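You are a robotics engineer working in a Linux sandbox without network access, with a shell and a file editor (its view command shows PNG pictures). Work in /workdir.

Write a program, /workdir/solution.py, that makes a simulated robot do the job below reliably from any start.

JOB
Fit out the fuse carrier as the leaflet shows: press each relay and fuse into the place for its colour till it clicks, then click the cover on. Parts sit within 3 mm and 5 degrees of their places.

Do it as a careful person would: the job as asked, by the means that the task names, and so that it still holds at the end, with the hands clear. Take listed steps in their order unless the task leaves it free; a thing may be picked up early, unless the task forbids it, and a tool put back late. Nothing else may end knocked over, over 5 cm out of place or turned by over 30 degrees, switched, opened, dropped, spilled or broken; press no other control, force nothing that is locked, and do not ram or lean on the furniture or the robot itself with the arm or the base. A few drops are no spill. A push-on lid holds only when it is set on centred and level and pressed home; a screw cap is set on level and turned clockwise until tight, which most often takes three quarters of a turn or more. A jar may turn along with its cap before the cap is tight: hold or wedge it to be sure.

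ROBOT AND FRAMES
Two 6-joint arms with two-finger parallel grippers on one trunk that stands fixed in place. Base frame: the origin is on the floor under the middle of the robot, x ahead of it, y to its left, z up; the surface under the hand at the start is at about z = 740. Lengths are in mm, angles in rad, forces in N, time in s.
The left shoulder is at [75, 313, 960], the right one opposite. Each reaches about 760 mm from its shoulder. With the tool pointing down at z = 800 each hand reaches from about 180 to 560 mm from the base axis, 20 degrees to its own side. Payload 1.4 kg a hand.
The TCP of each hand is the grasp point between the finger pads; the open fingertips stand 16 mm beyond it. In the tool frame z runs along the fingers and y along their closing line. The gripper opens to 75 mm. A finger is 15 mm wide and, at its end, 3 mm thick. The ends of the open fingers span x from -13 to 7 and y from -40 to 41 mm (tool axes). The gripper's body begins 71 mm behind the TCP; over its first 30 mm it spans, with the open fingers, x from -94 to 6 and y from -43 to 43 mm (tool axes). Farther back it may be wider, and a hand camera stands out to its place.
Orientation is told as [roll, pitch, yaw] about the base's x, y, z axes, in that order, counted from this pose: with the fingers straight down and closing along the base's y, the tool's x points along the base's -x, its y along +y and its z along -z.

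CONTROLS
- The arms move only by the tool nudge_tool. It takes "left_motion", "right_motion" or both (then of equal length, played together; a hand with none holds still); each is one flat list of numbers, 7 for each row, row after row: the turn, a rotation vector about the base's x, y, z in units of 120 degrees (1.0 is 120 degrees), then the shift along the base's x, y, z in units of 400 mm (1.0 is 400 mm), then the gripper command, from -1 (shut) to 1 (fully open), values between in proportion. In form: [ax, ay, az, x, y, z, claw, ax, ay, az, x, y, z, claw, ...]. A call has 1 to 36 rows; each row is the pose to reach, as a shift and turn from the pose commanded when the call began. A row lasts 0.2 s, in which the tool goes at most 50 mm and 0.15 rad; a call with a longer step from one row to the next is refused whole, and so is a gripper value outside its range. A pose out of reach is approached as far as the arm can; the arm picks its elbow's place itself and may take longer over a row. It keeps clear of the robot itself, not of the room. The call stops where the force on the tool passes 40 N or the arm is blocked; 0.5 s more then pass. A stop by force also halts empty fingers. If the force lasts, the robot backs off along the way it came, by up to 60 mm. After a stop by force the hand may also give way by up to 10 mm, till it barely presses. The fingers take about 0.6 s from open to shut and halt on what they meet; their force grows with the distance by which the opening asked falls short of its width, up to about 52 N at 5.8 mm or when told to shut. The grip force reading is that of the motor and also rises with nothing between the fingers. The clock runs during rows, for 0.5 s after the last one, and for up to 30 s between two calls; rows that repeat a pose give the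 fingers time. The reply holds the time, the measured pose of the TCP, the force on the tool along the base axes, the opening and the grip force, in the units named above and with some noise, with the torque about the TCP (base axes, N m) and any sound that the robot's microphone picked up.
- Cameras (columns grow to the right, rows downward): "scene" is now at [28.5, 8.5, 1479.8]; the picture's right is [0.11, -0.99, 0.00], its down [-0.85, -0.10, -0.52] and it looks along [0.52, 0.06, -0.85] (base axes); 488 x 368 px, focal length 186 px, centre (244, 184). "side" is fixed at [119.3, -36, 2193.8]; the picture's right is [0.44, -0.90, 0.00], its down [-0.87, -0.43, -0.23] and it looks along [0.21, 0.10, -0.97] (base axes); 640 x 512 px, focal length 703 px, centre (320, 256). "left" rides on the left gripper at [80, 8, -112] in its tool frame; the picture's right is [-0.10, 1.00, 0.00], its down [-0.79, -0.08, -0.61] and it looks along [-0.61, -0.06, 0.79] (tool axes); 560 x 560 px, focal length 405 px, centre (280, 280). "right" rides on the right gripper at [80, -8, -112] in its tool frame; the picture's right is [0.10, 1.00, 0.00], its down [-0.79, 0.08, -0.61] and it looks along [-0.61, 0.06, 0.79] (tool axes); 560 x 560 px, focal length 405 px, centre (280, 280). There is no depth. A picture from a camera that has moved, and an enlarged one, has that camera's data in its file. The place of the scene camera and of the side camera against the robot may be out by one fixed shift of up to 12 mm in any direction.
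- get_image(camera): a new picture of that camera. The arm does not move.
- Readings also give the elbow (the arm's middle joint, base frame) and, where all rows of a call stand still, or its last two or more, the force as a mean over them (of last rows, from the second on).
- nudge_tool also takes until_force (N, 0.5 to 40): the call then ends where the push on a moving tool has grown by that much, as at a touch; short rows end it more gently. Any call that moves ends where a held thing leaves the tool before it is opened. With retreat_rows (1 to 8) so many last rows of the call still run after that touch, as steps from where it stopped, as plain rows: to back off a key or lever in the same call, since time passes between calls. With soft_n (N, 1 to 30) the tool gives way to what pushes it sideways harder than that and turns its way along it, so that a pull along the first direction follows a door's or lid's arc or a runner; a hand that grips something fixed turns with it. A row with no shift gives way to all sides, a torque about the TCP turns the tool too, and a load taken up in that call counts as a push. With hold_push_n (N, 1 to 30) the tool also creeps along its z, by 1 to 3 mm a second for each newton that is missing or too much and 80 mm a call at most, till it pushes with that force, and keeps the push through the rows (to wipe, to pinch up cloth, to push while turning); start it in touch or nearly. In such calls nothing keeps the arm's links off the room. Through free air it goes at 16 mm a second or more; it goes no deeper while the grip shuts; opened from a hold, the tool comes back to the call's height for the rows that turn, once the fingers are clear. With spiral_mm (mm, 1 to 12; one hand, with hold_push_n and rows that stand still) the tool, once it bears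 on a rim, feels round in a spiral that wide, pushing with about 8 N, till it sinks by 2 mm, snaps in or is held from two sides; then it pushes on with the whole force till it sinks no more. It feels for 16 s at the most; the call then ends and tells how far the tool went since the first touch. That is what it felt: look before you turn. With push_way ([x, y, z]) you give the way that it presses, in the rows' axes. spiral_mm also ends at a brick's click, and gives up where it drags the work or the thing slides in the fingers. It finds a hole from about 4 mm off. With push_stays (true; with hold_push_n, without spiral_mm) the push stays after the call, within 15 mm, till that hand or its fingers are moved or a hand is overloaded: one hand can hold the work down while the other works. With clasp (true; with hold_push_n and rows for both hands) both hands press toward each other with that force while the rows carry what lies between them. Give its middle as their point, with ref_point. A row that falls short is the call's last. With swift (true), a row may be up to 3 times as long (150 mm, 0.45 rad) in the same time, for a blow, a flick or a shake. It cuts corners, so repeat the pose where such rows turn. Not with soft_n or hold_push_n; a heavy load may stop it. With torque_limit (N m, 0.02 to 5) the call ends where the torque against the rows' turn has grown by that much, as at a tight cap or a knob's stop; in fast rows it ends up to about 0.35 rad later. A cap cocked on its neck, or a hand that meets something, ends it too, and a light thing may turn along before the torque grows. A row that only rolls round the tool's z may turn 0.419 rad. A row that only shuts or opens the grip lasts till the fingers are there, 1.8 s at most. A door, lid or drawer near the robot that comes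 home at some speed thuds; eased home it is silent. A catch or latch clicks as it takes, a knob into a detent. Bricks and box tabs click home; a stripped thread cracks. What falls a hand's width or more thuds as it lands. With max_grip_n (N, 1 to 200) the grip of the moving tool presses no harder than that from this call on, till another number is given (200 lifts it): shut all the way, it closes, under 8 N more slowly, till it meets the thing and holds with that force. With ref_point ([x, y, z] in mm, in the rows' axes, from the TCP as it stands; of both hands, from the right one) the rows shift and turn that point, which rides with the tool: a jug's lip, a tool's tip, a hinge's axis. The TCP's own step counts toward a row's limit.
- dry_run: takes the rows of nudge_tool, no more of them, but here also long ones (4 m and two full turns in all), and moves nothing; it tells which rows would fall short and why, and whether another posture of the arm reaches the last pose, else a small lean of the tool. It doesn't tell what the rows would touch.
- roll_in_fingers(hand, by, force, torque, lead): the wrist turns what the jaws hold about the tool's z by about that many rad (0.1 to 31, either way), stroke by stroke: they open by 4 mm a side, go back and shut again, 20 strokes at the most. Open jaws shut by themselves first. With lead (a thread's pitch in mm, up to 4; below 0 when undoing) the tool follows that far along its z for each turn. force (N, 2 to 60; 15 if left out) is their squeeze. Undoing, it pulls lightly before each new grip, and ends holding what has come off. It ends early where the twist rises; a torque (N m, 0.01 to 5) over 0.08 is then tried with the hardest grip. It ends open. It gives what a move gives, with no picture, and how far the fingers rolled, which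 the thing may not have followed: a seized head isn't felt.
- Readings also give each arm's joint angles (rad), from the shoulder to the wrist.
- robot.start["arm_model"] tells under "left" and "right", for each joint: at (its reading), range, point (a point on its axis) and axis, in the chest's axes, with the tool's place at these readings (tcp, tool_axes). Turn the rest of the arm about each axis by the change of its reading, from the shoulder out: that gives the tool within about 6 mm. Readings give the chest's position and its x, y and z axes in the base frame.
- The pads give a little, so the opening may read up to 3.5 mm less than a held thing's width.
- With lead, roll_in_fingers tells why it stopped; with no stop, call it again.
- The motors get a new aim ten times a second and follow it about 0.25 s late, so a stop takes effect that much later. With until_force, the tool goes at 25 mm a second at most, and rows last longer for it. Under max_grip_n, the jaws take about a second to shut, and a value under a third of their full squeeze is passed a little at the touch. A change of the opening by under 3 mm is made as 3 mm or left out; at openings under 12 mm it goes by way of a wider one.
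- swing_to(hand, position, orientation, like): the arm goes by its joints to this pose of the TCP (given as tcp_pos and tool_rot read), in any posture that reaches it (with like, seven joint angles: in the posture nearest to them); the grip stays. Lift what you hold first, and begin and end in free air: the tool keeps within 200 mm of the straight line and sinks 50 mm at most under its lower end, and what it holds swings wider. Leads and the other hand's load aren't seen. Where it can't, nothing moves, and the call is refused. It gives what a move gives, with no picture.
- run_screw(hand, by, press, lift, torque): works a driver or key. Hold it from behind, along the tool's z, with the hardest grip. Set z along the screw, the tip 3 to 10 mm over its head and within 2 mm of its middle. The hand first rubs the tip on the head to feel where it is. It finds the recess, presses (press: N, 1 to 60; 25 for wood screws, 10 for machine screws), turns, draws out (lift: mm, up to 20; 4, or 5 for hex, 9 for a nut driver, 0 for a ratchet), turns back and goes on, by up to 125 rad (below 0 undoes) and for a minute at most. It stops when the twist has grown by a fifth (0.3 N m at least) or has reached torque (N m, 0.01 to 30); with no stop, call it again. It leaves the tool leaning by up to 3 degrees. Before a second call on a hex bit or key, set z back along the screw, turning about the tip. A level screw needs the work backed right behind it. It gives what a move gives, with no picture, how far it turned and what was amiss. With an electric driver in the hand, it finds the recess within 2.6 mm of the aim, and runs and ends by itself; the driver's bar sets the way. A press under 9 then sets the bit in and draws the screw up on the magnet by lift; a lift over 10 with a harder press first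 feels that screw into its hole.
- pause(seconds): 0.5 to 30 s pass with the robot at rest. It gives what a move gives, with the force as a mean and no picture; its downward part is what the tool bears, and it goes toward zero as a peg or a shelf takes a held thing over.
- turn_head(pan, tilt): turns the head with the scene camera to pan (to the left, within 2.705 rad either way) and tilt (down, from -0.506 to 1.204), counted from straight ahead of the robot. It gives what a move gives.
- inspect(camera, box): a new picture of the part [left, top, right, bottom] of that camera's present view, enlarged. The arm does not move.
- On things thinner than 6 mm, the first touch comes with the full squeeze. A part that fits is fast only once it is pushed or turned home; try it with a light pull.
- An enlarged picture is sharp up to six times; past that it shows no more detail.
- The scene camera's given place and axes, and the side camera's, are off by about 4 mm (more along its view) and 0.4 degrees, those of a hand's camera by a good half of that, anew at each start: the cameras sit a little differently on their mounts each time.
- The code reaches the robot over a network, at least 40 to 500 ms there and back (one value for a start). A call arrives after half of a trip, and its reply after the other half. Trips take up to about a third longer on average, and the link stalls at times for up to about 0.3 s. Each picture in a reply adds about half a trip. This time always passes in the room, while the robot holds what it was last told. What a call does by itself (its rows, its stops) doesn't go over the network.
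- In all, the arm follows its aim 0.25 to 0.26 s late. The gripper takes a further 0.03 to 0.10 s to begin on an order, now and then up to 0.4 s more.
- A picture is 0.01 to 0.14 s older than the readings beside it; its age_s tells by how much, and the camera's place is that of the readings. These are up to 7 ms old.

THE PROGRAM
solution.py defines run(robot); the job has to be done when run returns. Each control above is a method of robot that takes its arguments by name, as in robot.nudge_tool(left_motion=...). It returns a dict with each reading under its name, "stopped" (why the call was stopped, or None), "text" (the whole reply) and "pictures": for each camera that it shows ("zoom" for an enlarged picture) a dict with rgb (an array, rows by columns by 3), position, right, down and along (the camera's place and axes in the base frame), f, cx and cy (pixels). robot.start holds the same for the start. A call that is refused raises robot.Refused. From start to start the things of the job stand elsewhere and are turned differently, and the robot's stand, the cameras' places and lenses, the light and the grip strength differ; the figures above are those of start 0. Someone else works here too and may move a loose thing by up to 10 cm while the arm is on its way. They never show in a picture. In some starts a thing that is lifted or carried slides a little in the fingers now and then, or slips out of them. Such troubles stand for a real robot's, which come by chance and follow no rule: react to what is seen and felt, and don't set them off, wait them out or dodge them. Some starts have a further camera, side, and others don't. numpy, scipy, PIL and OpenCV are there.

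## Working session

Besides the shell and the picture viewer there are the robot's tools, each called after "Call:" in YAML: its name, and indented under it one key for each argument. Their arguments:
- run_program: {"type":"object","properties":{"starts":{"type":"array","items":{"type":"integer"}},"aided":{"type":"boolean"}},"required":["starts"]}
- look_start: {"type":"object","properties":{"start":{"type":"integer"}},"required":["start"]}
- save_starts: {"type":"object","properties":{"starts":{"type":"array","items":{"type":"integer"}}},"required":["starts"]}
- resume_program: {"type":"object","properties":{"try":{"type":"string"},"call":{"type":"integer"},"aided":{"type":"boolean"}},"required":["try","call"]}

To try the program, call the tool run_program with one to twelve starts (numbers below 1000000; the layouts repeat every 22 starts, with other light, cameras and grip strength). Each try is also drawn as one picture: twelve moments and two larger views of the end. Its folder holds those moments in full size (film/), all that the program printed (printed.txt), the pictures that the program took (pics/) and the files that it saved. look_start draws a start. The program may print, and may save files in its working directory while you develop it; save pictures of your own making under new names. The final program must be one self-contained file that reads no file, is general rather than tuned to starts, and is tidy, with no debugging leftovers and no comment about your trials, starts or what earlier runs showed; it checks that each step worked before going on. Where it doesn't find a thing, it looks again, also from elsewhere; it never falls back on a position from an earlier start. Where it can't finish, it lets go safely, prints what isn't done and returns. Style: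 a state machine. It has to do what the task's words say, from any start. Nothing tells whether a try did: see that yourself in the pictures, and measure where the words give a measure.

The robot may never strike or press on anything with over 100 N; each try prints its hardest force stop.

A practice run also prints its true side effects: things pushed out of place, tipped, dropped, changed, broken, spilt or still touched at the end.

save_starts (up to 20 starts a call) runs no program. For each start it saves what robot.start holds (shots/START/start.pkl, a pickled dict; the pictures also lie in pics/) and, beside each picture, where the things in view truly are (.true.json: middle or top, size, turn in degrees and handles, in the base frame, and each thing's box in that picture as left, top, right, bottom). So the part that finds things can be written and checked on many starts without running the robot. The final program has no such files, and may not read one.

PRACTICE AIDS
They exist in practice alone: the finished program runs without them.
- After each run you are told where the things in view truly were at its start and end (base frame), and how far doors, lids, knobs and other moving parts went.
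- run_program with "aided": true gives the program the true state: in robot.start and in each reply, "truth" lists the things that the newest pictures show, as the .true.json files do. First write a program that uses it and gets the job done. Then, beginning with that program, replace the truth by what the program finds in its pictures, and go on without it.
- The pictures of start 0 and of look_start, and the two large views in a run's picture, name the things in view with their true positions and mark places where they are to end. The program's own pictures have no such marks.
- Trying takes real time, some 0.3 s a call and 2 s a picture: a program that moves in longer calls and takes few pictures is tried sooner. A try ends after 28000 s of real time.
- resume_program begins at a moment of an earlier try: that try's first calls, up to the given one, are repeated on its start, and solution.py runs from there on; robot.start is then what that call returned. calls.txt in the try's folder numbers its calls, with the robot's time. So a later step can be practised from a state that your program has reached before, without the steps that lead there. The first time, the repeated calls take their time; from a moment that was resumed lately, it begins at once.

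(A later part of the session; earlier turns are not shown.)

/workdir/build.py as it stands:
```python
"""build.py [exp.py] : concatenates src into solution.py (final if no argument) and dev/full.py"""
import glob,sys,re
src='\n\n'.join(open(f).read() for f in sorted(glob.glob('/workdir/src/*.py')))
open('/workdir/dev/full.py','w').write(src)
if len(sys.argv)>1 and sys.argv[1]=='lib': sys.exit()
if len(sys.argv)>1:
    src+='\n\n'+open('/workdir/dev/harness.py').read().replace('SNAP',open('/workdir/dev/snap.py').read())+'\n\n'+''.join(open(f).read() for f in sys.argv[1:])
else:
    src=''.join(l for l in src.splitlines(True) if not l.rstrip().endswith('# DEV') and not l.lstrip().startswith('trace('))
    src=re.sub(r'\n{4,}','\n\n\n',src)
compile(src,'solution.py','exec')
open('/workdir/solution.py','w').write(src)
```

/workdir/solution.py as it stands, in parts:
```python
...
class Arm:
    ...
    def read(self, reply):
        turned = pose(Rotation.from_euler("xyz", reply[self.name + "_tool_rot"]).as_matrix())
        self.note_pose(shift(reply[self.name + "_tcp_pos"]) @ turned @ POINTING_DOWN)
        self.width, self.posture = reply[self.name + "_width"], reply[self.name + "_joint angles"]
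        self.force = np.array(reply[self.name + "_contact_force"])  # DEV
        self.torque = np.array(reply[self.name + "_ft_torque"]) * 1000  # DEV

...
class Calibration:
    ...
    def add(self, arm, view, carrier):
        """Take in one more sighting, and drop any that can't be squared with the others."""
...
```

Call:
run_program:
  starts: [22,29,30,32,34,35]
  aided: true

```text
start 22: the program ran to its end; ended at 2113 s after 1292 calls; force stops 0; side effects: none; picture: runs/035_start22/film.png
truly, at the start (base frame, mm): blade fuse middle [445.0, 295.0, 751.0], turned 104.0 degrees; blade fuse middle [477.0, 526.0, 744.0], turned 159.0 degrees; blade fuse middle [332.0, 5.0, 744.0], turned 164.0 degrees; blade fuse middle [349.0, 92.0, 744.0], turned -167.0 degrees; blade fuse middle [269.0, 159.0, 744.0], turned -129.0 degrees; blade fuse middle [545.0, 375.0, 744.0], turned -118.0 degrees; blade fuse middle [594.0, 163.0, 744.0], turned 179.0 degrees; blade fuse middle [502.0, 310.0, 750.0], turned 17.0 degrees; relay middle [464.0, -360.0, 752.0], turned 56.0 degrees; relay middle [549.0, -68.0, 752.0], turned 77.0 degrees; relay middle [381.0, -81.0, 752.0], turned -24.0 degrees; relay middle [617.0, 99.0, 752.0], turned 123.0 degrees; fuse cover middle [733.0, -187.0, 773.0], turned 15.0 degrees; fuse rack middle [380.0, 396.0, 750.0], turned -76.0 degrees; relay rack middle [487.0, -164.0, 750.0], turned -76.0 degrees
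truly, at the end (base frame, mm): blade fuse middle [456.0, 94.0, 785.0], turned 104.0 degrees; blade fuse middle [470.0, 40.0, 785.0], turned -76.0 degrees; blade fuse middle [436.0, 175.0, 785.0], turned 104.0 degrees; blade fuse middle [442.0, 148.0, 785.0], turned 104.0 degrees; blade fuse middle [449.0, 121.0, 785.0], turned 104.0 degrees; blade fuse middle [422.0, 230.0, 785.0], turned -76.0 degrees; blade fuse middle [463.0, 67.0, 785.0], turned -76.0 degrees; blade fuse middle [429.0, 203.0, 785.0], turned -76.0 degrees; relay middle [476.0, 229.0, 789.0], turned 104.0 degrees; relay middle [490.0, 175.0, 789.0], turned 105.0 degrees; relay middle [504.0, 121.0, 789.0], turned -76.0 degrees; relay middle [518.0, 66.0, 789.0], turned 104.0 degrees; fuse cover middle [471.0, 141.0, 806.0], turned 104.0 degrees; fuse rack middle [380.0, 396.0, 750.0], turned -76.0 degrees
Done: all relays and fuses and the cover are home.

start 29: the program ran to its end; ended at 1910 s after 1189 calls; force stops 0; side effects: none; picture: runs/035_start29/film.png
truly, at the start (base frame, mm): blade fuse middle [452.0, 407.0, 744.0], turned -173.0 degrees; blade fuse middle [677.0, -6.0, 744.0], turned 114.0 degrees; blade fuse middle [337.0, -24.0, 744.0], turned -176.0 degrees; blade fuse middle [505.0, 281.0, 744.0], turned -60.0 degrees; blade fuse middle [574.0, 191.0, 744.0], turned 88.0 degrees; blade fuse middle [306.0, 152.0, 744.0], turned 144.0 degrees; blade fuse middle [290.0, 276.0, 744.0], turned -164.0 degrees; blade fuse middle [584.0, 254.0, 744.0], turned 17.0 degrees; relay middle [393.0, -22.0, 752.0], turned 21.0 degrees; relay middle [393.0, -204.0, 752.0], turned -106.0 degrees; relay middle [644.0, -182.0, 752.0], turned 31.0 degrees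; relay middle [393.0, 95.0, 752.0], turned 101.0 degrees; fuse cover middle [744.0, -341.0, 773.0], turned -53.0 degrees; fuse rack middle [441.0, 238.0, 750.0], turned -75.0 degrees; relay rack middle [546.0, -309.0, 750.0], turned -75.0 degrees
truly, at the end (base frame, mm): blade fuse middle [513.0, -51.0, 785.0], turned -75.0 degrees; blade fuse middle [527.0, -105.0, 785.0], turned 105.0 degrees; blade fuse middle [492.0, 30.0, 785.0], turned -75.0 degrees; blade fuse middle [499.0, 3.0, 785.0], turned 105.0 degrees; blade fuse middle [506.0, -24.0, 785.0], turned -75.0 degrees; blade fuse middle [478.0, 84.0, 785.0], turned 105.0 degrees; blade fuse middle [520.0, -78.0, 785.0], turned -75.0 degrees; blade fuse middle [485.0, 57.0, 785.0], turned 105.0 degrees; relay middle [532.0, 84.0, 789.0], turned 105.0 degrees; relay middle [547.0, 30.0, 789.0], turned 105.0 degrees; relay middle [561.0, -24.0, 789.0], turned 104.0 degrees; relay middle [575.0, -78.0, 789.0], turned 105.0 degrees; fuse cover middle [528.0, -4.0, 806.0], turned 104.0 degrees
Done: all relays and fuses and the cover are home.

start 30: the program ran to its end; ended at 2424 s after 1618 calls; force stops 0; side effects: none; picture: runs/035_start30/film.png
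truly, at the start (base frame, mm): blade fuse middle [540.0, 125.0, 744.0], turned 178.0 degrees; blade fuse middle [706.0, 217.0, 744.0], turned -25.0 degrees; blade fuse middle [700.0, 147.0, 744.0], turned -33.0 degrees; blade fuse middle [425.0, 263.0, 744.0], turned 113.0 degrees; blade fuse middle [389.0, -24.0, 744.0], turned -162.0 degrees; blade fuse middle [523.0, 377.0, 744.0], turned 121.0 degrees; blade fuse middle [638.0, -15.0, 747.0], turned -8.0 degrees; blade fuse middle [432.0, 53.0, 744.0], turned -114.0 degrees; relay middle [401.0, -171.0, 752.0], turned -160.0 degrees; relay middle [360.0, -422.0, 752.0], turned -127.0 degrees; relay middle [480.0, -212.0, 755.0], turned -135.0 degrees; relay middle [529.0, -498.0, 752.0], turned 177.0 degrees; fuse cover middle [649.0, -355.0, 773.0], turned -7.0 degrees; relay rack middle [442.0, -337.0, 750.0], turned -98.0 degrees; fuse rack middle [559.0, 222.0, 750.0], turned -98.0 degrees
truly, at the end (base frame, mm): blade fuse middle [533.0, 52.0, 785.0], turned -98.0 degrees; blade fuse middle [505.0, -142.0, 785.0], turned 82.0 degrees; blade fuse middle [525.0, -4.0, 785.0], turned 82.0 degrees; blade fuse middle [522.0, -31.0, 785.0], turned 82.0 degrees; blade fuse middle [517.0, -59.0, 785.0], turned -98.0 degrees; blade fuse middle [513.0, -87.0, 785.0], turned -98.0 degrees; blade fuse middle [509.0, -115.0, 785.0], turned 82.0 degrees; blade fuse middle [530.0, 24.0, 785.0], turned 82.0 degrees; relay middle [568.0, -81.0, 789.0], turned -98.0 degrees; relay middle [576.0, -25.0, 789.0], turned 81.0 degrees; relay middle [584.0, 30.0, 789.0], turned 82.0 degrees; relay middle [559.0, -136.0, 789.0], turned 82.0 degrees; fuse cover middle [545.0, -49.0, 806.0], turned 82.0 degrees; relay rack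 middle [442.0, -337.0, 750.0], turned -98.0 degrees
Done: all relays and fuses and the cover are home.

start 32: the program ran to its end; ended at 1847 s after 1372 calls; force stops 0; side effects: none; picture: runs/035_start32/film.png
truly, at the start (base frame, mm): blade fuse middle [389.0, 332.0, 744.0], turned -157.0 degrees; blade fuse middle [382.0, 94.0, 744.0], turned -68.0 degrees; blade fuse middle [556.0, 465.0, 744.0], turned -96.0 degrees; blade fuse middle [305.0, 311.0, 744.0], turned -91.0 degrees; blade fuse middle [438.0, -9.0, 744.0], turned 107.0 degrees; blade fuse middle [453.0, 114.0, 744.0], turned 139.0 degrees; blade fuse middle [466.0, 204.0, 744.0], turned -170.0 degrees; blade fuse middle [570.0, 224.0, 750.0], turned 88.0 degrees; relay middle [484.0, 58.0, 754.0], turned -94.0 degrees; relay middle [358.0, -90.0, 752.0], turned -169.0 degrees; relay middle [366.0, -223.0, 752.0], turned 149.0 degrees; relay middle [475.0, -406.0, 752.0], turned 148.0 degrees; fuse cover middle [764.0, -322.0, 773.0], turned 20.0 degrees; relay rack middle [501.0, -232.0, 750.0], turned -92.0 degrees; fuse rack middle [551.0, 337.0, 750.0], turned -92.0 degrees
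truly, at the end (base frame, mm): blade fuse middle [546.0, 165.0, 785.0], turned -91.0 degrees; blade fuse middle [545.0, 137.0, 785.0], turned -92.0 degrees; blade fuse middle [544.0, 109.0, 785.0], turned 88.0 degrees; blade fuse middle [543.0, 81.0, 785.0], turned 88.0 degrees; blade fuse middle [543.0, 53.0, 785.0], turned -92.0 degrees; blade fuse middle [542.0, 25.0, 785.0], turned 89.0 degrees; blade fuse middle [542.0, -3.0, 785.0], turned -92.0 degrees; blade fuse middle [541.0, -31.0, 785.0], turned 88.0 degrees; relay middle [598.0, 150.0, 789.0], turned -91.0 degrees; relay middle [597.0, 94.0, 789.0], turned 88.0 degrees; relay middle [595.0, 37.0, 789.0], turned 89.0 degrees; relay middle [594.0, -18.0, 789.0], turned -91.0 degrees; fuse cover middle [569.0, 66.0, 806.0], turned 88.0 degrees
Done: all relays and fuses and the cover are home.

start 34: the program ran to its end; ended at 2192 s after 1373 calls; force stops 0; side effects: none; picture: runs/035_start34/film.png
truly, at the start (base frame, mm): blade fuse middle [345.0, 168.0, 744.0], turned 1.0 degrees; blade fuse middle [327.0, 2.0, 744.0], turned 106.0 degrees; blade fuse middle [344.0, 88.0, 744.0], turned -56.0 degrees; blade fuse middle [389.0, -151.0, 744.0], turned 21.0 degrees; blade fuse middle [483.0, 339.0, 744.0], turned 36.0 degrees; blade fuse middle [582.0, 166.0, 744.0], turned -87.0 degrees; blade fuse middle [682.0, 315.0, 744.0], turned -73.0 degrees; blade fuse middle [396.0, 35.0, 744.0], turned -4.0 degrees; relay middle [549.0, -269.0, 752.0], turned 86.0 degrees; relay middle [441.0, -250.0, 756.0], turned -18.0 degrees; relay middle [607.0, -263.0, 752.0], turned -97.0 degrees; relay middle [507.0, -298.0, 752.0], turned 113.0 degrees; fuse cover middle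 [647.0, -456.0, 773.0], turned 16.0 degrees; relay rack middle [413.0, -384.0, 750.0], turned -95.0 degrees; fuse rack middle [499.0, 181.0, 750.0], turned -95.0 degrees
truly, at the end (base frame, mm): blade fuse middle [483.0, 10.0, 785.0], turned 85.0 degrees; blade fuse middle [465.0, -185.0, 785.0], turned 85.0 degrees; blade fuse middle [478.0, -46.0, 785.0], turned 85.0 degrees; blade fuse middle [475.0, -74.0, 785.0], turned 85.0 degrees; blade fuse middle [473.0, -102.0, 785.0], turned 85.0 degrees; blade fuse middle [470.0, -130.0, 785.0], turned 85.0 degrees; blade fuse middle [468.0, -158.0, 785.0], turned -95.0 degrees; blade fuse middle [480.0, -18.0, 785.0], turned -95.0 degrees; relay middle [534.0, -9.0, 789.0], turned 84.0 degrees; relay middle [529.0, -65.0, 789.0], turned -96.0 degrees; relay middle [524.0, -121.0, 789.0], turned 85.0 degrees; relay middle [519.0, -176.0, 789.0], turned 85.0 degrees; fuse cover middle [500.0, -90.0, 806.0], turned 85.0 degrees; relay rack middle [406.0, -384.0, 750.0], turned -94.0 degrees
Done: all relays and fuses and the cover are home.

start 35: the program ran to its end; ended at 2139 s after 1434 calls; force stops 0; side effects: none; picture: runs/035_start35/film.png
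truly, at the start (base frame, mm): blade fuse middle [224.0, 414.0, 744.0], turned 117.0 degrees; blade fuse middle [588.0, 303.0, 744.0], turned -70.0 degrees; blade fuse middle [581.0, 246.0, 744.0], turned 21.0 degrees; blade fuse middle [291.0, 248.0, 744.0], turned -110.0 degrees; blade fuse middle [377.0, 521.0, 744.0], turned 79.0 degrees; blade fuse middle [505.0, 358.0, 744.0], turned -113.0 degrees; blade fuse middle [244.0, 190.0, 744.0], turned 75.0 degrees; blade fuse middle [328.0, 53.0, 744.0], turned -89.0 degrees; relay middle [563.0, -177.0, 752.0], turned -88.0 degrees; relay middle [595.0, -261.0, 752.0], turned 172.0 degrees; relay middle [379.0, -224.0, 752.0], turned -35.0 degrees; relay middle [589.0, 174.0, 752.0], turned -123.0 degrees; fuse cover middle [708.0, -108.0, 773.0], turned -68.0 degrees; fuse rack middle [390.0, 389.0, 750.0], turned -76.0 degrees; relay rack middle [493.0, -173.0, 750.0], turned -76.0 degrees
truly, at the end (base frame, mm): blade fuse middle [464.0, 86.0, 785.0], turned 104.0 degrees; blade fuse middle [478.0, 31.0, 785.0], turned 104.0 degrees; blade fuse middle [444.0, 167.0, 785.0], turned -76.0 degrees; blade fuse middle [451.0, 140.0, 785.0], turned -76.0 degrees; blade fuse middle [457.0, 113.0, 785.0], turned 104.0 degrees; blade fuse middle [431.0, 221.0, 785.0], turned 104.0 degrees; blade fuse middle [471.0, 59.0, 785.0], turned 104.0 degrees; blade fuse middle [438.0, 194.0, 785.0], turned -76.0 degrees; relay middle [512.0, 112.0, 789.0], turned 104.0 degrees; relay middle [499.0, 166.0, 789.0], turned -76.0 degrees; relay middle [485.0, 221.0, 789.0], turned 104.0 degrees; relay middle [526.0, 57.0, 789.0], turned 104.0 degrees; fuse cover middle [479.0, 133.0, 806.0], turned -76.0 degrees; fuse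 rack middle [390.0, 389.0, 750.0], turned -76.0 degrees
Done: all relays and fuses and the cover are home.
```

```bash
cd /workdir; dev/s 035 | cut -c1-900; grep -c INJECTED runs/035*/log.txt; grep -l CRASH runs/035*/log.txt
```

```text
035_start22  K1@117:agHs[c154 INJECTED]cagPags......pc K3@348:agPags[c379 =]ca[c397 the thing's pose stays unclear]ags.pc K4@454:?agPagHs.pc F1@533:agHs[c563 INJECTED]cagPagHs.pc F2@660:agPagHs[c705 =]cagPagHs.pc F3@800:agHs[c832 =]cagHs.pcV cover@1251:agPags.pc$ 1552s
035_start29  K3@208:aDagHs[c259 INJECTED]cags.pc F2@415:agHs[c445 =]cagHs.pc F3@520:agPa[c541 the thing isn't where it was]agHs[c586 INJECTED]cagHs.pc F4@663:agPagHs[c713 =]cagHs..pc F7@908:agPagHs....pc F8@999:aDagPagHPagHs.pcV cover@1147:agPags.pc$ 1419s
035_start30  F4@123:aDaD K1@178:agPags[c204 INJECTED]ca[c229 the thing is hidden from here]a[c252 the thing is out of reach]a[c274 the thing isn't where it was]agPags.pc K3@429:aDagHs[c488 INJECTED]cagPagHs.pc F1@638:agHs[c669 =]caDagPa[c745 the thing isn't where it was]agHs.pc F2@821:agHs[c855 INJECTED]cagPagHs.pc F3@945:aDagH[c982 no clear path]Hs[c1005 INJECTED]cagPagHs.pc F5@1160:agHs[c1191 =]cagPagHs.pcV cover@1590:ags.pc$ 1994s
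035_start32  K1@123:agPags[c153 INJECTED]cagPags.pc K3@277:ags[c291 =]caDagHPags.pc K4@414:agPags[c442 =]cags.pc F1@507:agPagHs[c550 =]cagPagHs.pc F2@650:agHs[c678 =]cagPagHs.pc F6@958:agHs....pc F7@1041:agPagHs[c1085 =]caDaDaDagHs.pcV cover@1325:agPags.pc$ 1405s
035_start34  K1@123:agHs[c150 INJECTED]ca[c163 the thing isn't where it was]agPags.pc K2@238:agHs[c267 INJECTED]cags.pc K4@395:agPagHs[c444 =]cags.pc F1@491:agHs[c521 =]cagHs.pc F4@716:agPagHs[c762 =]cagHs.pc F6@912:aDaDagHs[c998 =]cagPagHs.pc F7@1091:aDagH<the arm can't >s[c1149 =]cagHs.pcV cover@1308:ags[c1318 the held thing left]cags..pc$ 1638s
035_start35  K1@191:agHs[c219 INJECTED]cags.pc K2@275:agHs[c304 =]cagPagHs..pc K3@401:agHs[c430 =]cagH[c462 no clear path]Hs.pc F2@566:agHs[c593 INJECTED]cagHs.pc F3@670:agHs[c700 =]cagHs.pc F4@774:agHs[c802 =]caDagPagPagPagHs.pc F5@953:agPagHs[c1004 =]cagPagPags.pc F6@1094:ag<the arm can't >[c1101 the arm can't go there]a<the arm can't >[c1119 =]a<the arm can't >[c1137 =]agPagHs[c1201 INJECTED]cags.pc F7@1259:agHs...pcV cover@1399:ags..pc$ 1610s
runs/035_start22/log.txt:5
runs/035_start29/log.txt:4
runs/035_start30/log.txt:6
runs/035_start32/log.txt:6
runs/035_start34/log.txt:7
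runs/035_start35/log.txt:8
```

```bash
cd /workdir && python build.py && cat src/a_geometry.py src/b_kinematics.py src/g_hand.py src/i_calibration.py
```

```text
"""Fit out a fuse carrier with two arms: relays, then fuses, then the cover.

The print on the carrier serves as the target on which both arms and the head
camera are calibrated. A part that lies on its side is picked up by one hand
and taken over from its top by the other, which sets it into its place under
the eye of its own camera and presses it home.

Lengths are in mm and angles in rad. A pose is a 4 x 4 matrix.
"""
import contextlib
import itertools
from collections import Counter
from dataclasses import dataclass, field, replace
from enum import Enum, auto

import cv2
import numpy as np
from scipy.ndimage import grey_erosion, map_coordinates
from scipy.optimize import least_squares
from scipy.spatial import ConvexHull
from scipy.spatial.distance import cdist
from scipy.spatial.transform import Rotation

# ---------------------------------------------------------------- geometry

EX, EY, EZ = np.eye(3)
DEG = np.pi / 180


def unit(v):
    return v / np.maximum(np.linalg.norm(v, axis=-1, keepdims=True), 1e-12)


def length(v):
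    return np.linalg.norm(v, axis=-1)


def pose(rotation=np.eye(3), position=(0, 0, 0)):
    rotation, position = np.asarray(rotation), np.asarray(position)
    out = np.zeros(np.broadcast_shapes(rotation.shape[:-2], position.shape[:-1]) + (4, 4))
    out[..., :3, :3], out[..., :3, 3], out[..., 3, 3] = rotation, position, 1
    return out


def shift(position):
    return pose(position=position)


def turn(axis, angle):
    """The pose that is turned about coordinate axis 0, 1 or 2."""
    out = np.tile(np.eye(4), np.shape(angle) + (1, 1))
    a, b = (axis + 1) % 3, (axis + 2) % 3
    out[..., a, a] = out[..., b, b] = np.cos(angle)
    out[..., b, a] = np.sin(angle)
    out[..., a, b] = -out[..., b, a]
    return out


def inverse(frame):
    back = np.swapaxes(frame[..., :3, :3], -1, -2)
    return pose(back, -(back @ frame[..., :3, 3:])[..., 0])


def place(frame, points):
    """Points given in a frame, as seen from outside of it."""
    points = np.asarray(points, float)
    offset = frame[..., :3, 3] if points.ndim == 1 else frame[..., None, :3, 3]
    return points @ np.swapaxes(frame[..., :3, :3], -1, -2) + offset


def from_twist(twist):
    """The pose for a shift and a rotation vector."""
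    twist = np.asarray(twist, float)
    return pose(Rotation.from_rotvec(twist[..., 3:]).as_matrix(), twist[..., :3])


def to_twist(frame):
    return np.concatenate([frame[..., :3, 3], Rotation.from_matrix(frame[..., :3, :3]).as_rotvec()], -1)


def offset_between(start, end):
    """The shift and turn from one pose to another, in the outer axes."""
    return to_twist(pose(end[..., :3, :3] @ np.swapaxes(start[..., :3, :3], -1, -2),
                         end[..., :3, 3] - start[..., :3, 3]))


def moved(frame, offset):
    """A pose shifted and turned about its own origin, in the outer axes."""
    step = from_twist(offset)
    return pose(step[..., :3, :3] @ frame[..., :3, :3], step[..., :3, 3] + frame[..., :3, 3])


def heading(direction):
    return np.arctan2(direction[..., 1], direction[..., 0])


def grid(*values):
    """All combinations of the given values, one array for each argument."""
    return [g.ravel() for g in np.meshgrid(*values, indexing="ij")]


def vectors(x=0.0, y=0.0, z=0.0):
    return np.stack(np.broadcast_arrays(x, y, z), -1).astype(float)


def corners(xs, ys, zs):
    return vectors(*grid(xs, ys, zs))


CUBE = corners((-1, 1), (-1, 1), (-1, 1))
COMPASS = unit(np.delete(corners((-1, 0, 1), (-1, 0, 1), (-1, 0, 1)), 13, axis=0))


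@dataclass
class Solid:
    """A convex body: its corners, and the planes that bound it."""
    corners: np.ndarray
    normals: np.ndarray
    levels: np.ndarray

    @staticmethod
    def around(points):
        hull = ConvexHull(points)
        normals = unit(np.unique(np.vstack([hull.equations[:, :3], COMPASS]).round(4) + 0.0, axis=0))
        return Solid(points[hull.vertices], normals, (points @ normals.T).max(0))

    @staticmethod
    def block(half_x, half_y, low, high):
        return Solid.around(corners((-half_x, half_x), (-half_y, half_y), (low, high)))

    def at(self, frame):
        normals = self.normals @ frame[:3, :3].T
        return Solid(place(frame, self.corners), normals, self.levels + normals @ frame[:3, 3])

    def grown(self, margin):
        outward = np.sign(self.corners - self.corners.mean(0))
        return Solid(self.corners + margin * outward, self.normals, self.levels + margin)

    def distance(self, points):
        """Signed distance of points, a little short near edges."""
        return (points @ self.normals.T - self.levels).max(-1)

    def hides(self, points, eye, margin=0.0):
        """Whether the body, grown by a margin, lies between the eye and each point."""
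        rates = (points - eye) @ self.normals.T + 1e-9
        times = (self.levels + margin - eye @ self.normals.T) / rates
        return np.where(rates < 0, times, 0).max(-1) < np.where(rates > 0, times, 1).min(-1)


def hidden_by(solids, points, eye, margin=1.0):
    hidden = np.zeros((points - eye).shape[:-1], bool)
    for solid in solids:
        hidden |= solid.hides(points, eye, margin)
    return hidden


def clearance(solids, points, most=40.0):
    """Distance of each point from the nearest body, up to a most."""
    flat = points.reshape(-1, 3)
    out = np.full(len(flat), float(most))
    low, high = flat.min(0, initial=np.inf), flat.max(0, initial=-np.inf)
    for solid in solids:
        start, end = solid.corners.min(0) - most, solid.corners.max(0) + most
        if (start < high).all() and (end > low).all():
            near = np.flatnonzero(flat[:, 2] < end[2])
            near = near[((flat[near] > start) & (flat[near] < end)).all(1)]
            out[near] = np.minimum(out[near], solid.distance(flat[near]))
    return out.reshape(points.shape[:-1])


class Setback(Exception):
    """A step has not worked; the state machine decides how to go on."""


def trace(*words):  # DEV
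    pass  # DEV
# -------------------------------------------------------------- kinematics

UPPER_ARM, FOREARM, ELBOW_BEND = 264.0, 252.2, 0.2402
SHOULDER_OUT, WRIST = 20.0, 74.0
WRIST_TO_TCP = np.array([44.0, 0.0, 166.5])
STIFFNESS = np.array([80, 80, 80, 10, 10, 10]) * 1000.0   # N mm / rad
JOINT_LOW = np.array([-2.0, -1.0, ELBOW_BEND + 0.12, -1.52, -1.45, -2.03])
JOINT_HIGH = np.array([2.0, 2.0, 2.85, 1.52, 1.45, 2.03])
POINTING_DOWN = turn(1, np.pi)


def link_frames(stand, joints):
    """The frames at the six joints and, last, at the TCP, of an arm that stands at a pose."""
    q = np.moveaxis(np.asarray(joints), -1, 0)
    steps = [stand @ turn(2, q[0]),
             shift(EX * SHOULDER_OUT) @ turn(1, q[1]),
             shift(EZ * UPPER_ARM) @ turn(1, q[2] - ELBOW_BEND),
             shift(EZ * FOREARM) @ turn(1, q[3] + ELBOW_BEND),
             shift(EZ * WRIST) @ turn(0, -q[4]),
             turn(2, q[5]),
             shift(WRIST_TO_TCP)]
    return list(itertools.accumulate(steps, np.matmul))


def forward(stand, joints):
    return link_frames(stand, joints)[-1]


def solve_joints(stand, tool):
    """Joint angles for tool poses; the elbow lies below its range where a pose is too far."""
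    tool = inverse(stand) @ tool
    wrist = place(tool, -WRIST_TO_TCP)
    azimuth = heading(wrist)
    local = turn(2, -azimuth) @ tool
    pitch = np.arctan2(local[..., 0, 2], local[..., 2, 2]) % (2 * np.pi)
    sway = np.arcsin(np.clip(local[..., 1, 2], -1, 1))
    roll = heading((turn(0, sway) @ turn(1, -pitch) @ local)[..., :3, 0])
    out = length(wrist[..., :2]) - SHOULDER_OUT - WRIST * np.sin(pitch)
    up = wrist[..., 2] - WRIST * np.cos(pitch)
    cosine = (out ** 2 + up ** 2 - UPPER_ARM ** 2 - FOREARM ** 2) / (2 * UPPER_ARM * FOREARM)
    bend = np.arccos(np.clip(cosine, -1, 1)) - np.maximum(cosine - 1, 0)
    shoulder = np.arctan2(out, up) - np.arctan2(FOREARM * np.sin(bend), UPPER_ARM + FOREARM * np.cos(bend))
    elbow = bend + ELBOW_BEND
    return np.stack([azimuth, shoulder, elbow, pitch - shoulder - elbow, sway, roll], -1)


def joint_room(joints):
    """How far the nearest joint is from the end of its range."""
    return np.minimum(joints - JOINT_LOW, JOINT_HIGH - joints).min(-1)


def jacobian(stand, joints, point):
    """Shift of a point on the tool and turn of the tool for each joint, 6 x 6."""
    frames = np.array(link_frames(stand, joints)[:6])
    axes = np.einsum("nij,nj->ni", frames[:, :3, :3], [EZ, EY, EY, EY, -EX, EZ])
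    return np.vstack([np.cross(axes, point - frames[:, :3, 3]).T, axes.T])


def gravity_load(stand, joints):
    """Rough torque of the arm's own weight on each joint, as a share of its usual most."""
    frames = link_frames(stand, joints)
    masses = [(1.2, 1, 132.0), (1.0, 2, 126.0), (0.45, 3, 37.0), (0.4, 4, 0.0), (0.6, 5, 70.0)]
    loads = []
    for joint, (axis, most) in enumerate(zip([EZ, EY, EY, EY, -EX, EZ], [1, 1100, 600, 150, 50, 1])):
        lever = sum(mass * (place(frames[link], EZ * along) - frames[joint][..., :3, 3])
                    for mass, link, along in masses if link >= joint)
        loads.append((np.cross(lever, -EZ) * (frames[joint][..., :3, :3] @ axis)).sum(-1) / most)
    return np.stack(loads, -1)
# ---------------------------------------------------------- the hand's bulk

FINGER_CORNER = np.array([7.0, 0.0, 14.2])   # the fingertip's corner on the camera's side
FINGERTIP = np.array([1.5, 0.0, 16.0])       # the middle of the fingers' ends
TOWARD_FINGERTIPS = turn(1, -30 * DEG)       # axes whose z is the camera's line of sight to them


def slabs(*sections):
    """A body through rectangles across the tool, each given as z, x from, x to, y from, y to."""
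    return Solid.around(np.vstack([corners((x0, x1), (y0, y1), z) for z, x0, x1, y0, y1 in sections]))


def skin(solid, spacing):
    """Points spread over a body's surface."""
    points = [solid.corners]
    for triangle in solid.corners[ConvexHull(solid.corners).simplices]:
        a, b = grid(*[np.linspace(0, 1, int(2 * cdist(triangle, triangle).max() / spacing) + 2)] * 2)
        points.append((np.column_stack([a, b, 1 - a - b]) @ triangle)[a + b < 1.001])
    points = np.vstack(points)
    kept = []
    while len(points):
        kept.append(points[0])
        points = points[length(points - points[0]) > spacing * (0.4 if len(kept) < len(solid.corners) else 0.8)]
    return np.array(kept)


FINGER = [slabs((16, -4, 7, 0, 3), (-4, -27, 7, 0, 7)),
          slabs((-4, -27, 7, 0, 7), (-55, -94, 7, 0, 23), (-71, -94, 7, 0, 25))]
PALM = [slabs((-64, -94, 6, -45, 45), (-102, -94, 6, -45, 45)),
        slabs((-102, -78, -10, -34, 34), (-195, -78, -10, -34, 34))]
LINKS = [Solid.block(42, 45, -45, UPPER_ARM + 42), Solid.around(corners((-90, 35), (-38, 38), (-35, FOREARM + 35))),
         Solid.block(45, 36, -32, WRIST + 32)]
FINGER_SKIN = np.vstack([skin(FINGER[0], 6), skin(FINGER[1], 17)])
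LINK_SKINS = [skin(link, 60) for link in LINKS[1:]]
OTHER_FINGER = np.diag([1.0, -1.0, 1.0, 1.0])


class Hand:
    """The gripper with its camera, in the tool frame."""

    def __init__(self, mount):
        camera = Solid.block(14, 14, -24, 4).at(mount)
        stick = Solid.around(np.vstack([CUBE * 5 + place(mount, -12 * EZ), CUBE * 5 + (-15, 0, -115)]))
        self.fixed = PALM + [camera, stick]
        self.fixed_skin = np.vstack([skin(solid, spacing) for solid, spacing in zip(self.fixed, (30, 40, 18, 20))])

    def solids(self, width, tool):
        return [piece.at(tool @ side @ shift(EY * width / 2)) for side in (np.eye(4), OTHER_FINGER)
                for piece in FINGER] + [solid.at(tool) for solid in self.fixed]

    def skin(self, width):
        finger = FINGER_SKIN + EY * width / 2
        return np.vstack([finger, finger * (1, -1, 1), self.fixed_skin])
# ------------------------------------------------------------- calibration

class Calibration:
    """Fits both arms' errors and the carrier's pose to all sightings of the carrier."""

    SIGHTING_SPREAD = np.array([0.6, 0.6, 0.6, 0.003, 0.003, 0.003])
    CARRIER_SPREAD = np.array([6.0, 6.0, 1.0, 0.01])

    def __init__(self, arms, carrier):
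        self.arms = arms
        self.first_guess = self.carrier = carrier
        self.unknowns = np.zeros(4 + 2 * ARM_PRIOR.size)
        self.sightings = {arm.name: [] for arm in arms}
        self.fingertips = {}
        self.solve()

    def add(self, arm, view, carrier):
        """Take in one more sighting, and drop any that can't be squared with the others."""
        def miss(sighting):
            joints, drift, seen = sighting
            return length((arm.tool_at(joints, drift) @ arm.mount @ seen - self.carrier)[:3, 3])

        sightings = self.sightings[arm.name]
        sightings.append((arm.joints, arm.drift, inverse(view.frame) @ carrier))
        self.solve()
        while len(sightings) > 3 and max(misses := [miss(sighting) for sighting in sightings]) > 12:
            trace("  dropped sighting", np.array(misses))
            del sightings[np.argmax(misses)]
            self.solve()

    def carrier_at(self, unknowns):
        x, y, z, yaw = unknowns[:4] * self.CARRIER_SPREAD
        return self.first_guess @ shift((x, y, z)) @ turn(2, yaw)

    def errors_at(self, unknowns):
        return zip(self.arms, unknowns[4:].reshape(2, -1, 6) * ARM_PRIOR)

    def solve(self):
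        data = {}
        for arm in self.arms:
            if self.sightings[arm.name]:
                joints, drifts, seen = map(np.array, zip(*self.sightings[arm.name]))
                data[arm.name] = joints, gravity_load(arm.drawn_stand, joints), drifts, seen

        def residuals(unknowns):
            back = inverse(self.carrier_at(unknowns))
            out = [unknowns]
            for arm, (offset, sag, play, seat, stand) in self.errors_at(unknowns):
                mount = arm.drawn_mount @ from_twist(seat)
                if arm.name in data:
                    joints, loads, drifts, seen = data[arm.name]
                    tools = forward(arm.drawn_stand @ from_twist(stand), joints + offset + sag * loads + play * drifts)
                    misses = (to_twist(back @ tools @ mount @ seen) / self.SIGHTING_SPREAD).ravel()
                    out.append(misses / (1 + (misses / 8) ** 2) ** 0.25)
                if arm.name in self.fingertips:
                    out.append((place(mount, self.fingertips[arm.name]) - FINGER_CORNER) / 0.25)
            return np.concatenate(out)

        self.unknowns = least_squares(residuals, self.unknowns, method="lm", xtol=1e-3, ftol=1e-3).x
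        self.carrier = self.carrier_at(self.unknowns)
        for arm, errors in self.errors_at(self.unknowns):
            arm.errors = errors
```

```bash
cd /workdir && cat > dev/lint.py <<'E'
import ast,re,collections,builtins
s=open('/workdir/solution.py').read(); t=ast.parse(s)
words=collections.Counter(re.findall(r'[A-Za-z_]\w*',re.sub(r'""".*?"""|#[^\n]*','',s,flags=re.S)))
states={n.lower() for n in re.findall(r'(\w+) = auto',s)}
defs=set()
for n in ast.walk(t):
    if isinstance(n,(ast.FunctionDef,ast.ClassDef)): defs.add(n.name)
    if isinstance(n,ast.alias): defs.add(n.asname or n.name)
    if isinstance(n,ast.Name) and isinstance(n.ctx,ast.Store): defs.add(n.id)
print('unused:',[d for d in defs if words[d]<2 and d not in states])
st={n.attr for n in ast.walk(t) if isinstance(n,ast.Attribute) and isinstance(n.ctx,ast.Store)}
ld={n.attr for n in ast.walk(t) if isinstance(n,ast.Attribute) and isinstance(n.ctx,ast.Load)}
print('attrs never read:',st-ld)
G={n.id for x in t.body if not isinstance(x,(ast.FunctionDef,ast.ClassDef)) for n in ast.walk(x) if isinstance(n,ast.Name) and isinstance(n.ctx,ast.Store)}|{x.name for x in t.body if isinstance(x,(ast.FunctionDef,ast.ClassDef))}|{a.asname or a.name for a in ast.walk(t) if isinstance(a,ast.alias)}
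tops=[f for x in t.body for f in ([x] if isinstance(x,ast.FunctionDef) else x.body if isinstance(x,ast.ClassDef) else []) if isinstance(f,ast.FunctionDef)]
for f in tops:
    S={n.id for n in ast.walk(f) if isinstance(n,ast.Name) and isinstance(n.ctx,ast.Store)}|{a.arg for a in ast.walk(f) if isinstance(a,ast.arg)}|{n.name for n in ast.walk(f) if isinstance(n,(ast.FunctionDef,ast.ExceptHandler)) and n is not f}
    L={n.id for n in ast.walk(f) if isinstance(n,ast.Name) and isinstance(n.ctx,ast.Load)}
    if S-L-{'_','self',None}: print('unused local',f.name,S-L-{'_','self'})
    if L-S-G-set(dir(builtins)): print('UNDEFINED',f.name,L-S-G-set(dir(builtins)))
Ls=s.split('\n'); print(len(Ls),'lines;',[(k,sum(len(l)>k for l in Ls)) for k in (120,125,130,135,140)])
print([l for l in Ls if 'trace' in l or 'DEV' in l])
E
python dev/lint.py; cat build.py
```

```text
unused: []
attrs never read: {'reply'}
2566 lines; [(120, 31), (125, 13), (130, 3), (135, 1), (140, 0)]
[]
"""build.py [exp.py] : concatenates src into solution.py (final if no argument) and dev/full.py"""
import glob,sys,re
src='\n\n'.join(open(f).read() for f in sorted(glob.glob('/workdir/src/*.py')))
open('/workdir/dev/full.py','w').write(src)
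if len(sys.argv)>1 and sys.argv[1]=='lib': sys.exit()
if len(sys.argv)>1:
    src+='\n\n'+open('/workdir/dev/harness.py').read().replace('SNAP',open('/workdir/dev/snap.py').read())+'\n\n'+''.join(open(f).read() for f in sys.argv[1:])
else:
    src=''.join(l for l in src.splitlines(True) if not l.rstrip().endswith('# DEV') and not l.lstrip().startswith('trace('))
    src=re.sub(r'\n{4,}','\n\n\n',src)
compile(src,'solution.py','exec')
open('/workdir/solution.py','w').write(src)
```

```bash
cd /workdir && awk 'length>120 {print FILENAME":"FNR": "$0}' solution.py | cut -d: -f2-; grep -n "reply = reply\|self.reply" src/*.py
```

```text
288:         rgb = cv2.warpAffine(blur(self.rgb, max(0.5 / factor, 0.5)), warp, (side, side), borderMode=cv2.BORDER_REPLICATE)
567:                         rows += [np.r_[start + (end - start) * (i + 0.5) / count, unit(end - start), sides.ravel(), index]
733:         image = np.dstack([self.votes / (2 * shape.spacing * self.scale) ** 2, edges.real, edges.imag]).astype(np.float32)
748:             moved_to = view.on_level(pixel, middle[2]) if level else view.eye + view.rays(pixel) * length(middle - view.eye)
755:         return best_of(self.refine(shape, frame, spread, 2.5 * coarse.grain) for frame in coarse.slide(shape, frames, level)[:8])
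1040:             return cv2.warpAffine(image, np.column_stack([np.eye(2) * factor, whole.centre - view.centre * factor]), size)
1203: TRUNK = [Solid.around(corners((-150, 150), (-400, 400), (860, 902))), Solid.around(corners((-90, 90), (-90, 90), (900, 1600)))]
1436:         self.things = [thing for thing in self.things if thing.colour != colour or not view.shows(view.pixels(thing.middle))
1477:         return [view.pixels(place(self.carrier, spots[missing.argmax()]))] * int(view.camera == "scene" and missing.max() >= 4)
1482:             known = self.seated(colour) + [t.solids()[0] for t in self.things if t.colour == colour or t.shape is LEAFLET]
1492:         return [pixel for pixel in blobs(view, mask, least, most, EZ * level) if self.at_hand(view.on_level(pixel, level))]
1503:         ruled_out = [t.solids()[0] for t in self.refuted if view.camera == "scene" and (t.shape, t.colour) == (shape, colour)]
1639:             return np.clip(arm.joints_for(shift((EZ + 0.2 * inward) * height) @ tool), JOINT_LOW + 0.05, JOINT_HIGH - 0.05)
1677:         """The posture in which a hand stops to look at a thing: short of it, and high enough to see it past the others."""
1714:             steps[arm] = np.min(options, 0) + sum((grips.axis == held.axis) * np.exp(8 * np.cos(grips.angle - held.angle) - 8)
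1767:                  + length(spots[spot] - (350, 0, scene.table)) / 800 + 1.2 * (shape is FUSE) * (abs(rest[:, 2, 0]) < 0.9))
1804:         giving = [solid for width in held.width[0] + np.array([0, 10]) for solid in giver.hand.solids(width, held.tools[0])]
1830:                              self.room(giver, gives[k], giver.width, taker.solids(takes[0, k])[-len(LINKS):])) for k in some]
1862:                     room[clear] = np.minimum(room[clear], self.room(arm, postures[clear], 0, obstacles, caution=0.4) + 1)
2039:             solids += [s.grown(1.0) for s in arm.solids()[:5]] if arm.name == camera else [s.grown(margin) for s in arm.solids()]
2096:         """The fit of the part in a socket, in a hand's camera or else the head's; None if the carrier isn't made out."""
2106:         patch = Patch(view, place(seat, shape.middle), shape.radius + 14, socket.colour, self.blockers(camera) + others, 250)
2129:             spread = spread_of((3, 0.5, 0.02 if shape is COVER else depth), (0.008, tilt, 0.008), tool @ TOWARD_FINGERTIPS)
2182:                     self.scene = Scene(shift((*seen[:2, 3], TABLE_HEIGHT + CARRIER_HEIGHT)) @ turn(2, heading(seen[:3, 0])))
2199:                 return cdist(joints * (1, 1, 1, 1, 1.5, 0.7), np.array(postures) * (1, 1, 1, 1, 1.5, 0.7)).min(1) - 1.5 * sights[:, 2]
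2202:                 joints = self.planner.vantage(arm, calibration.carrier[:3, 3], (300, 380) if len(sightings) < 2 else (190, 300), liking)
2230:                 scene.sockets = [Socket(f"K{k + 1}", RELAY, colours[k], shift(spot), 0) for k, spot in enumerate(RELAY_PLACES)]
2392:             patch = Patch(view, place(frame, part.shape.middle), part.shape.radius + 12, part.colour, self.blockers(taker.name))
2394:             fit = best_of([patch.refine(part.shape, frame, spread, 4), patch.search(part.shape, [frame], spread, level=False)])
2405:         for arm, way in ((giver, -giver.tool[:3, 2]), (giver, -frame[:3, 2]), (taker, frame[:3, 2]), (taker, giver.tool[:3, 2])):
2518:         self.reach = reach = self.planner.touch(thing, [self.seen], self.scene.obstacles(socket), thing.top_spots()[:1], PUSHES[0])
src/h_robot.py:126:        self.reply = robot.start
src/h_robot.py:139:            self.reply = reply
```

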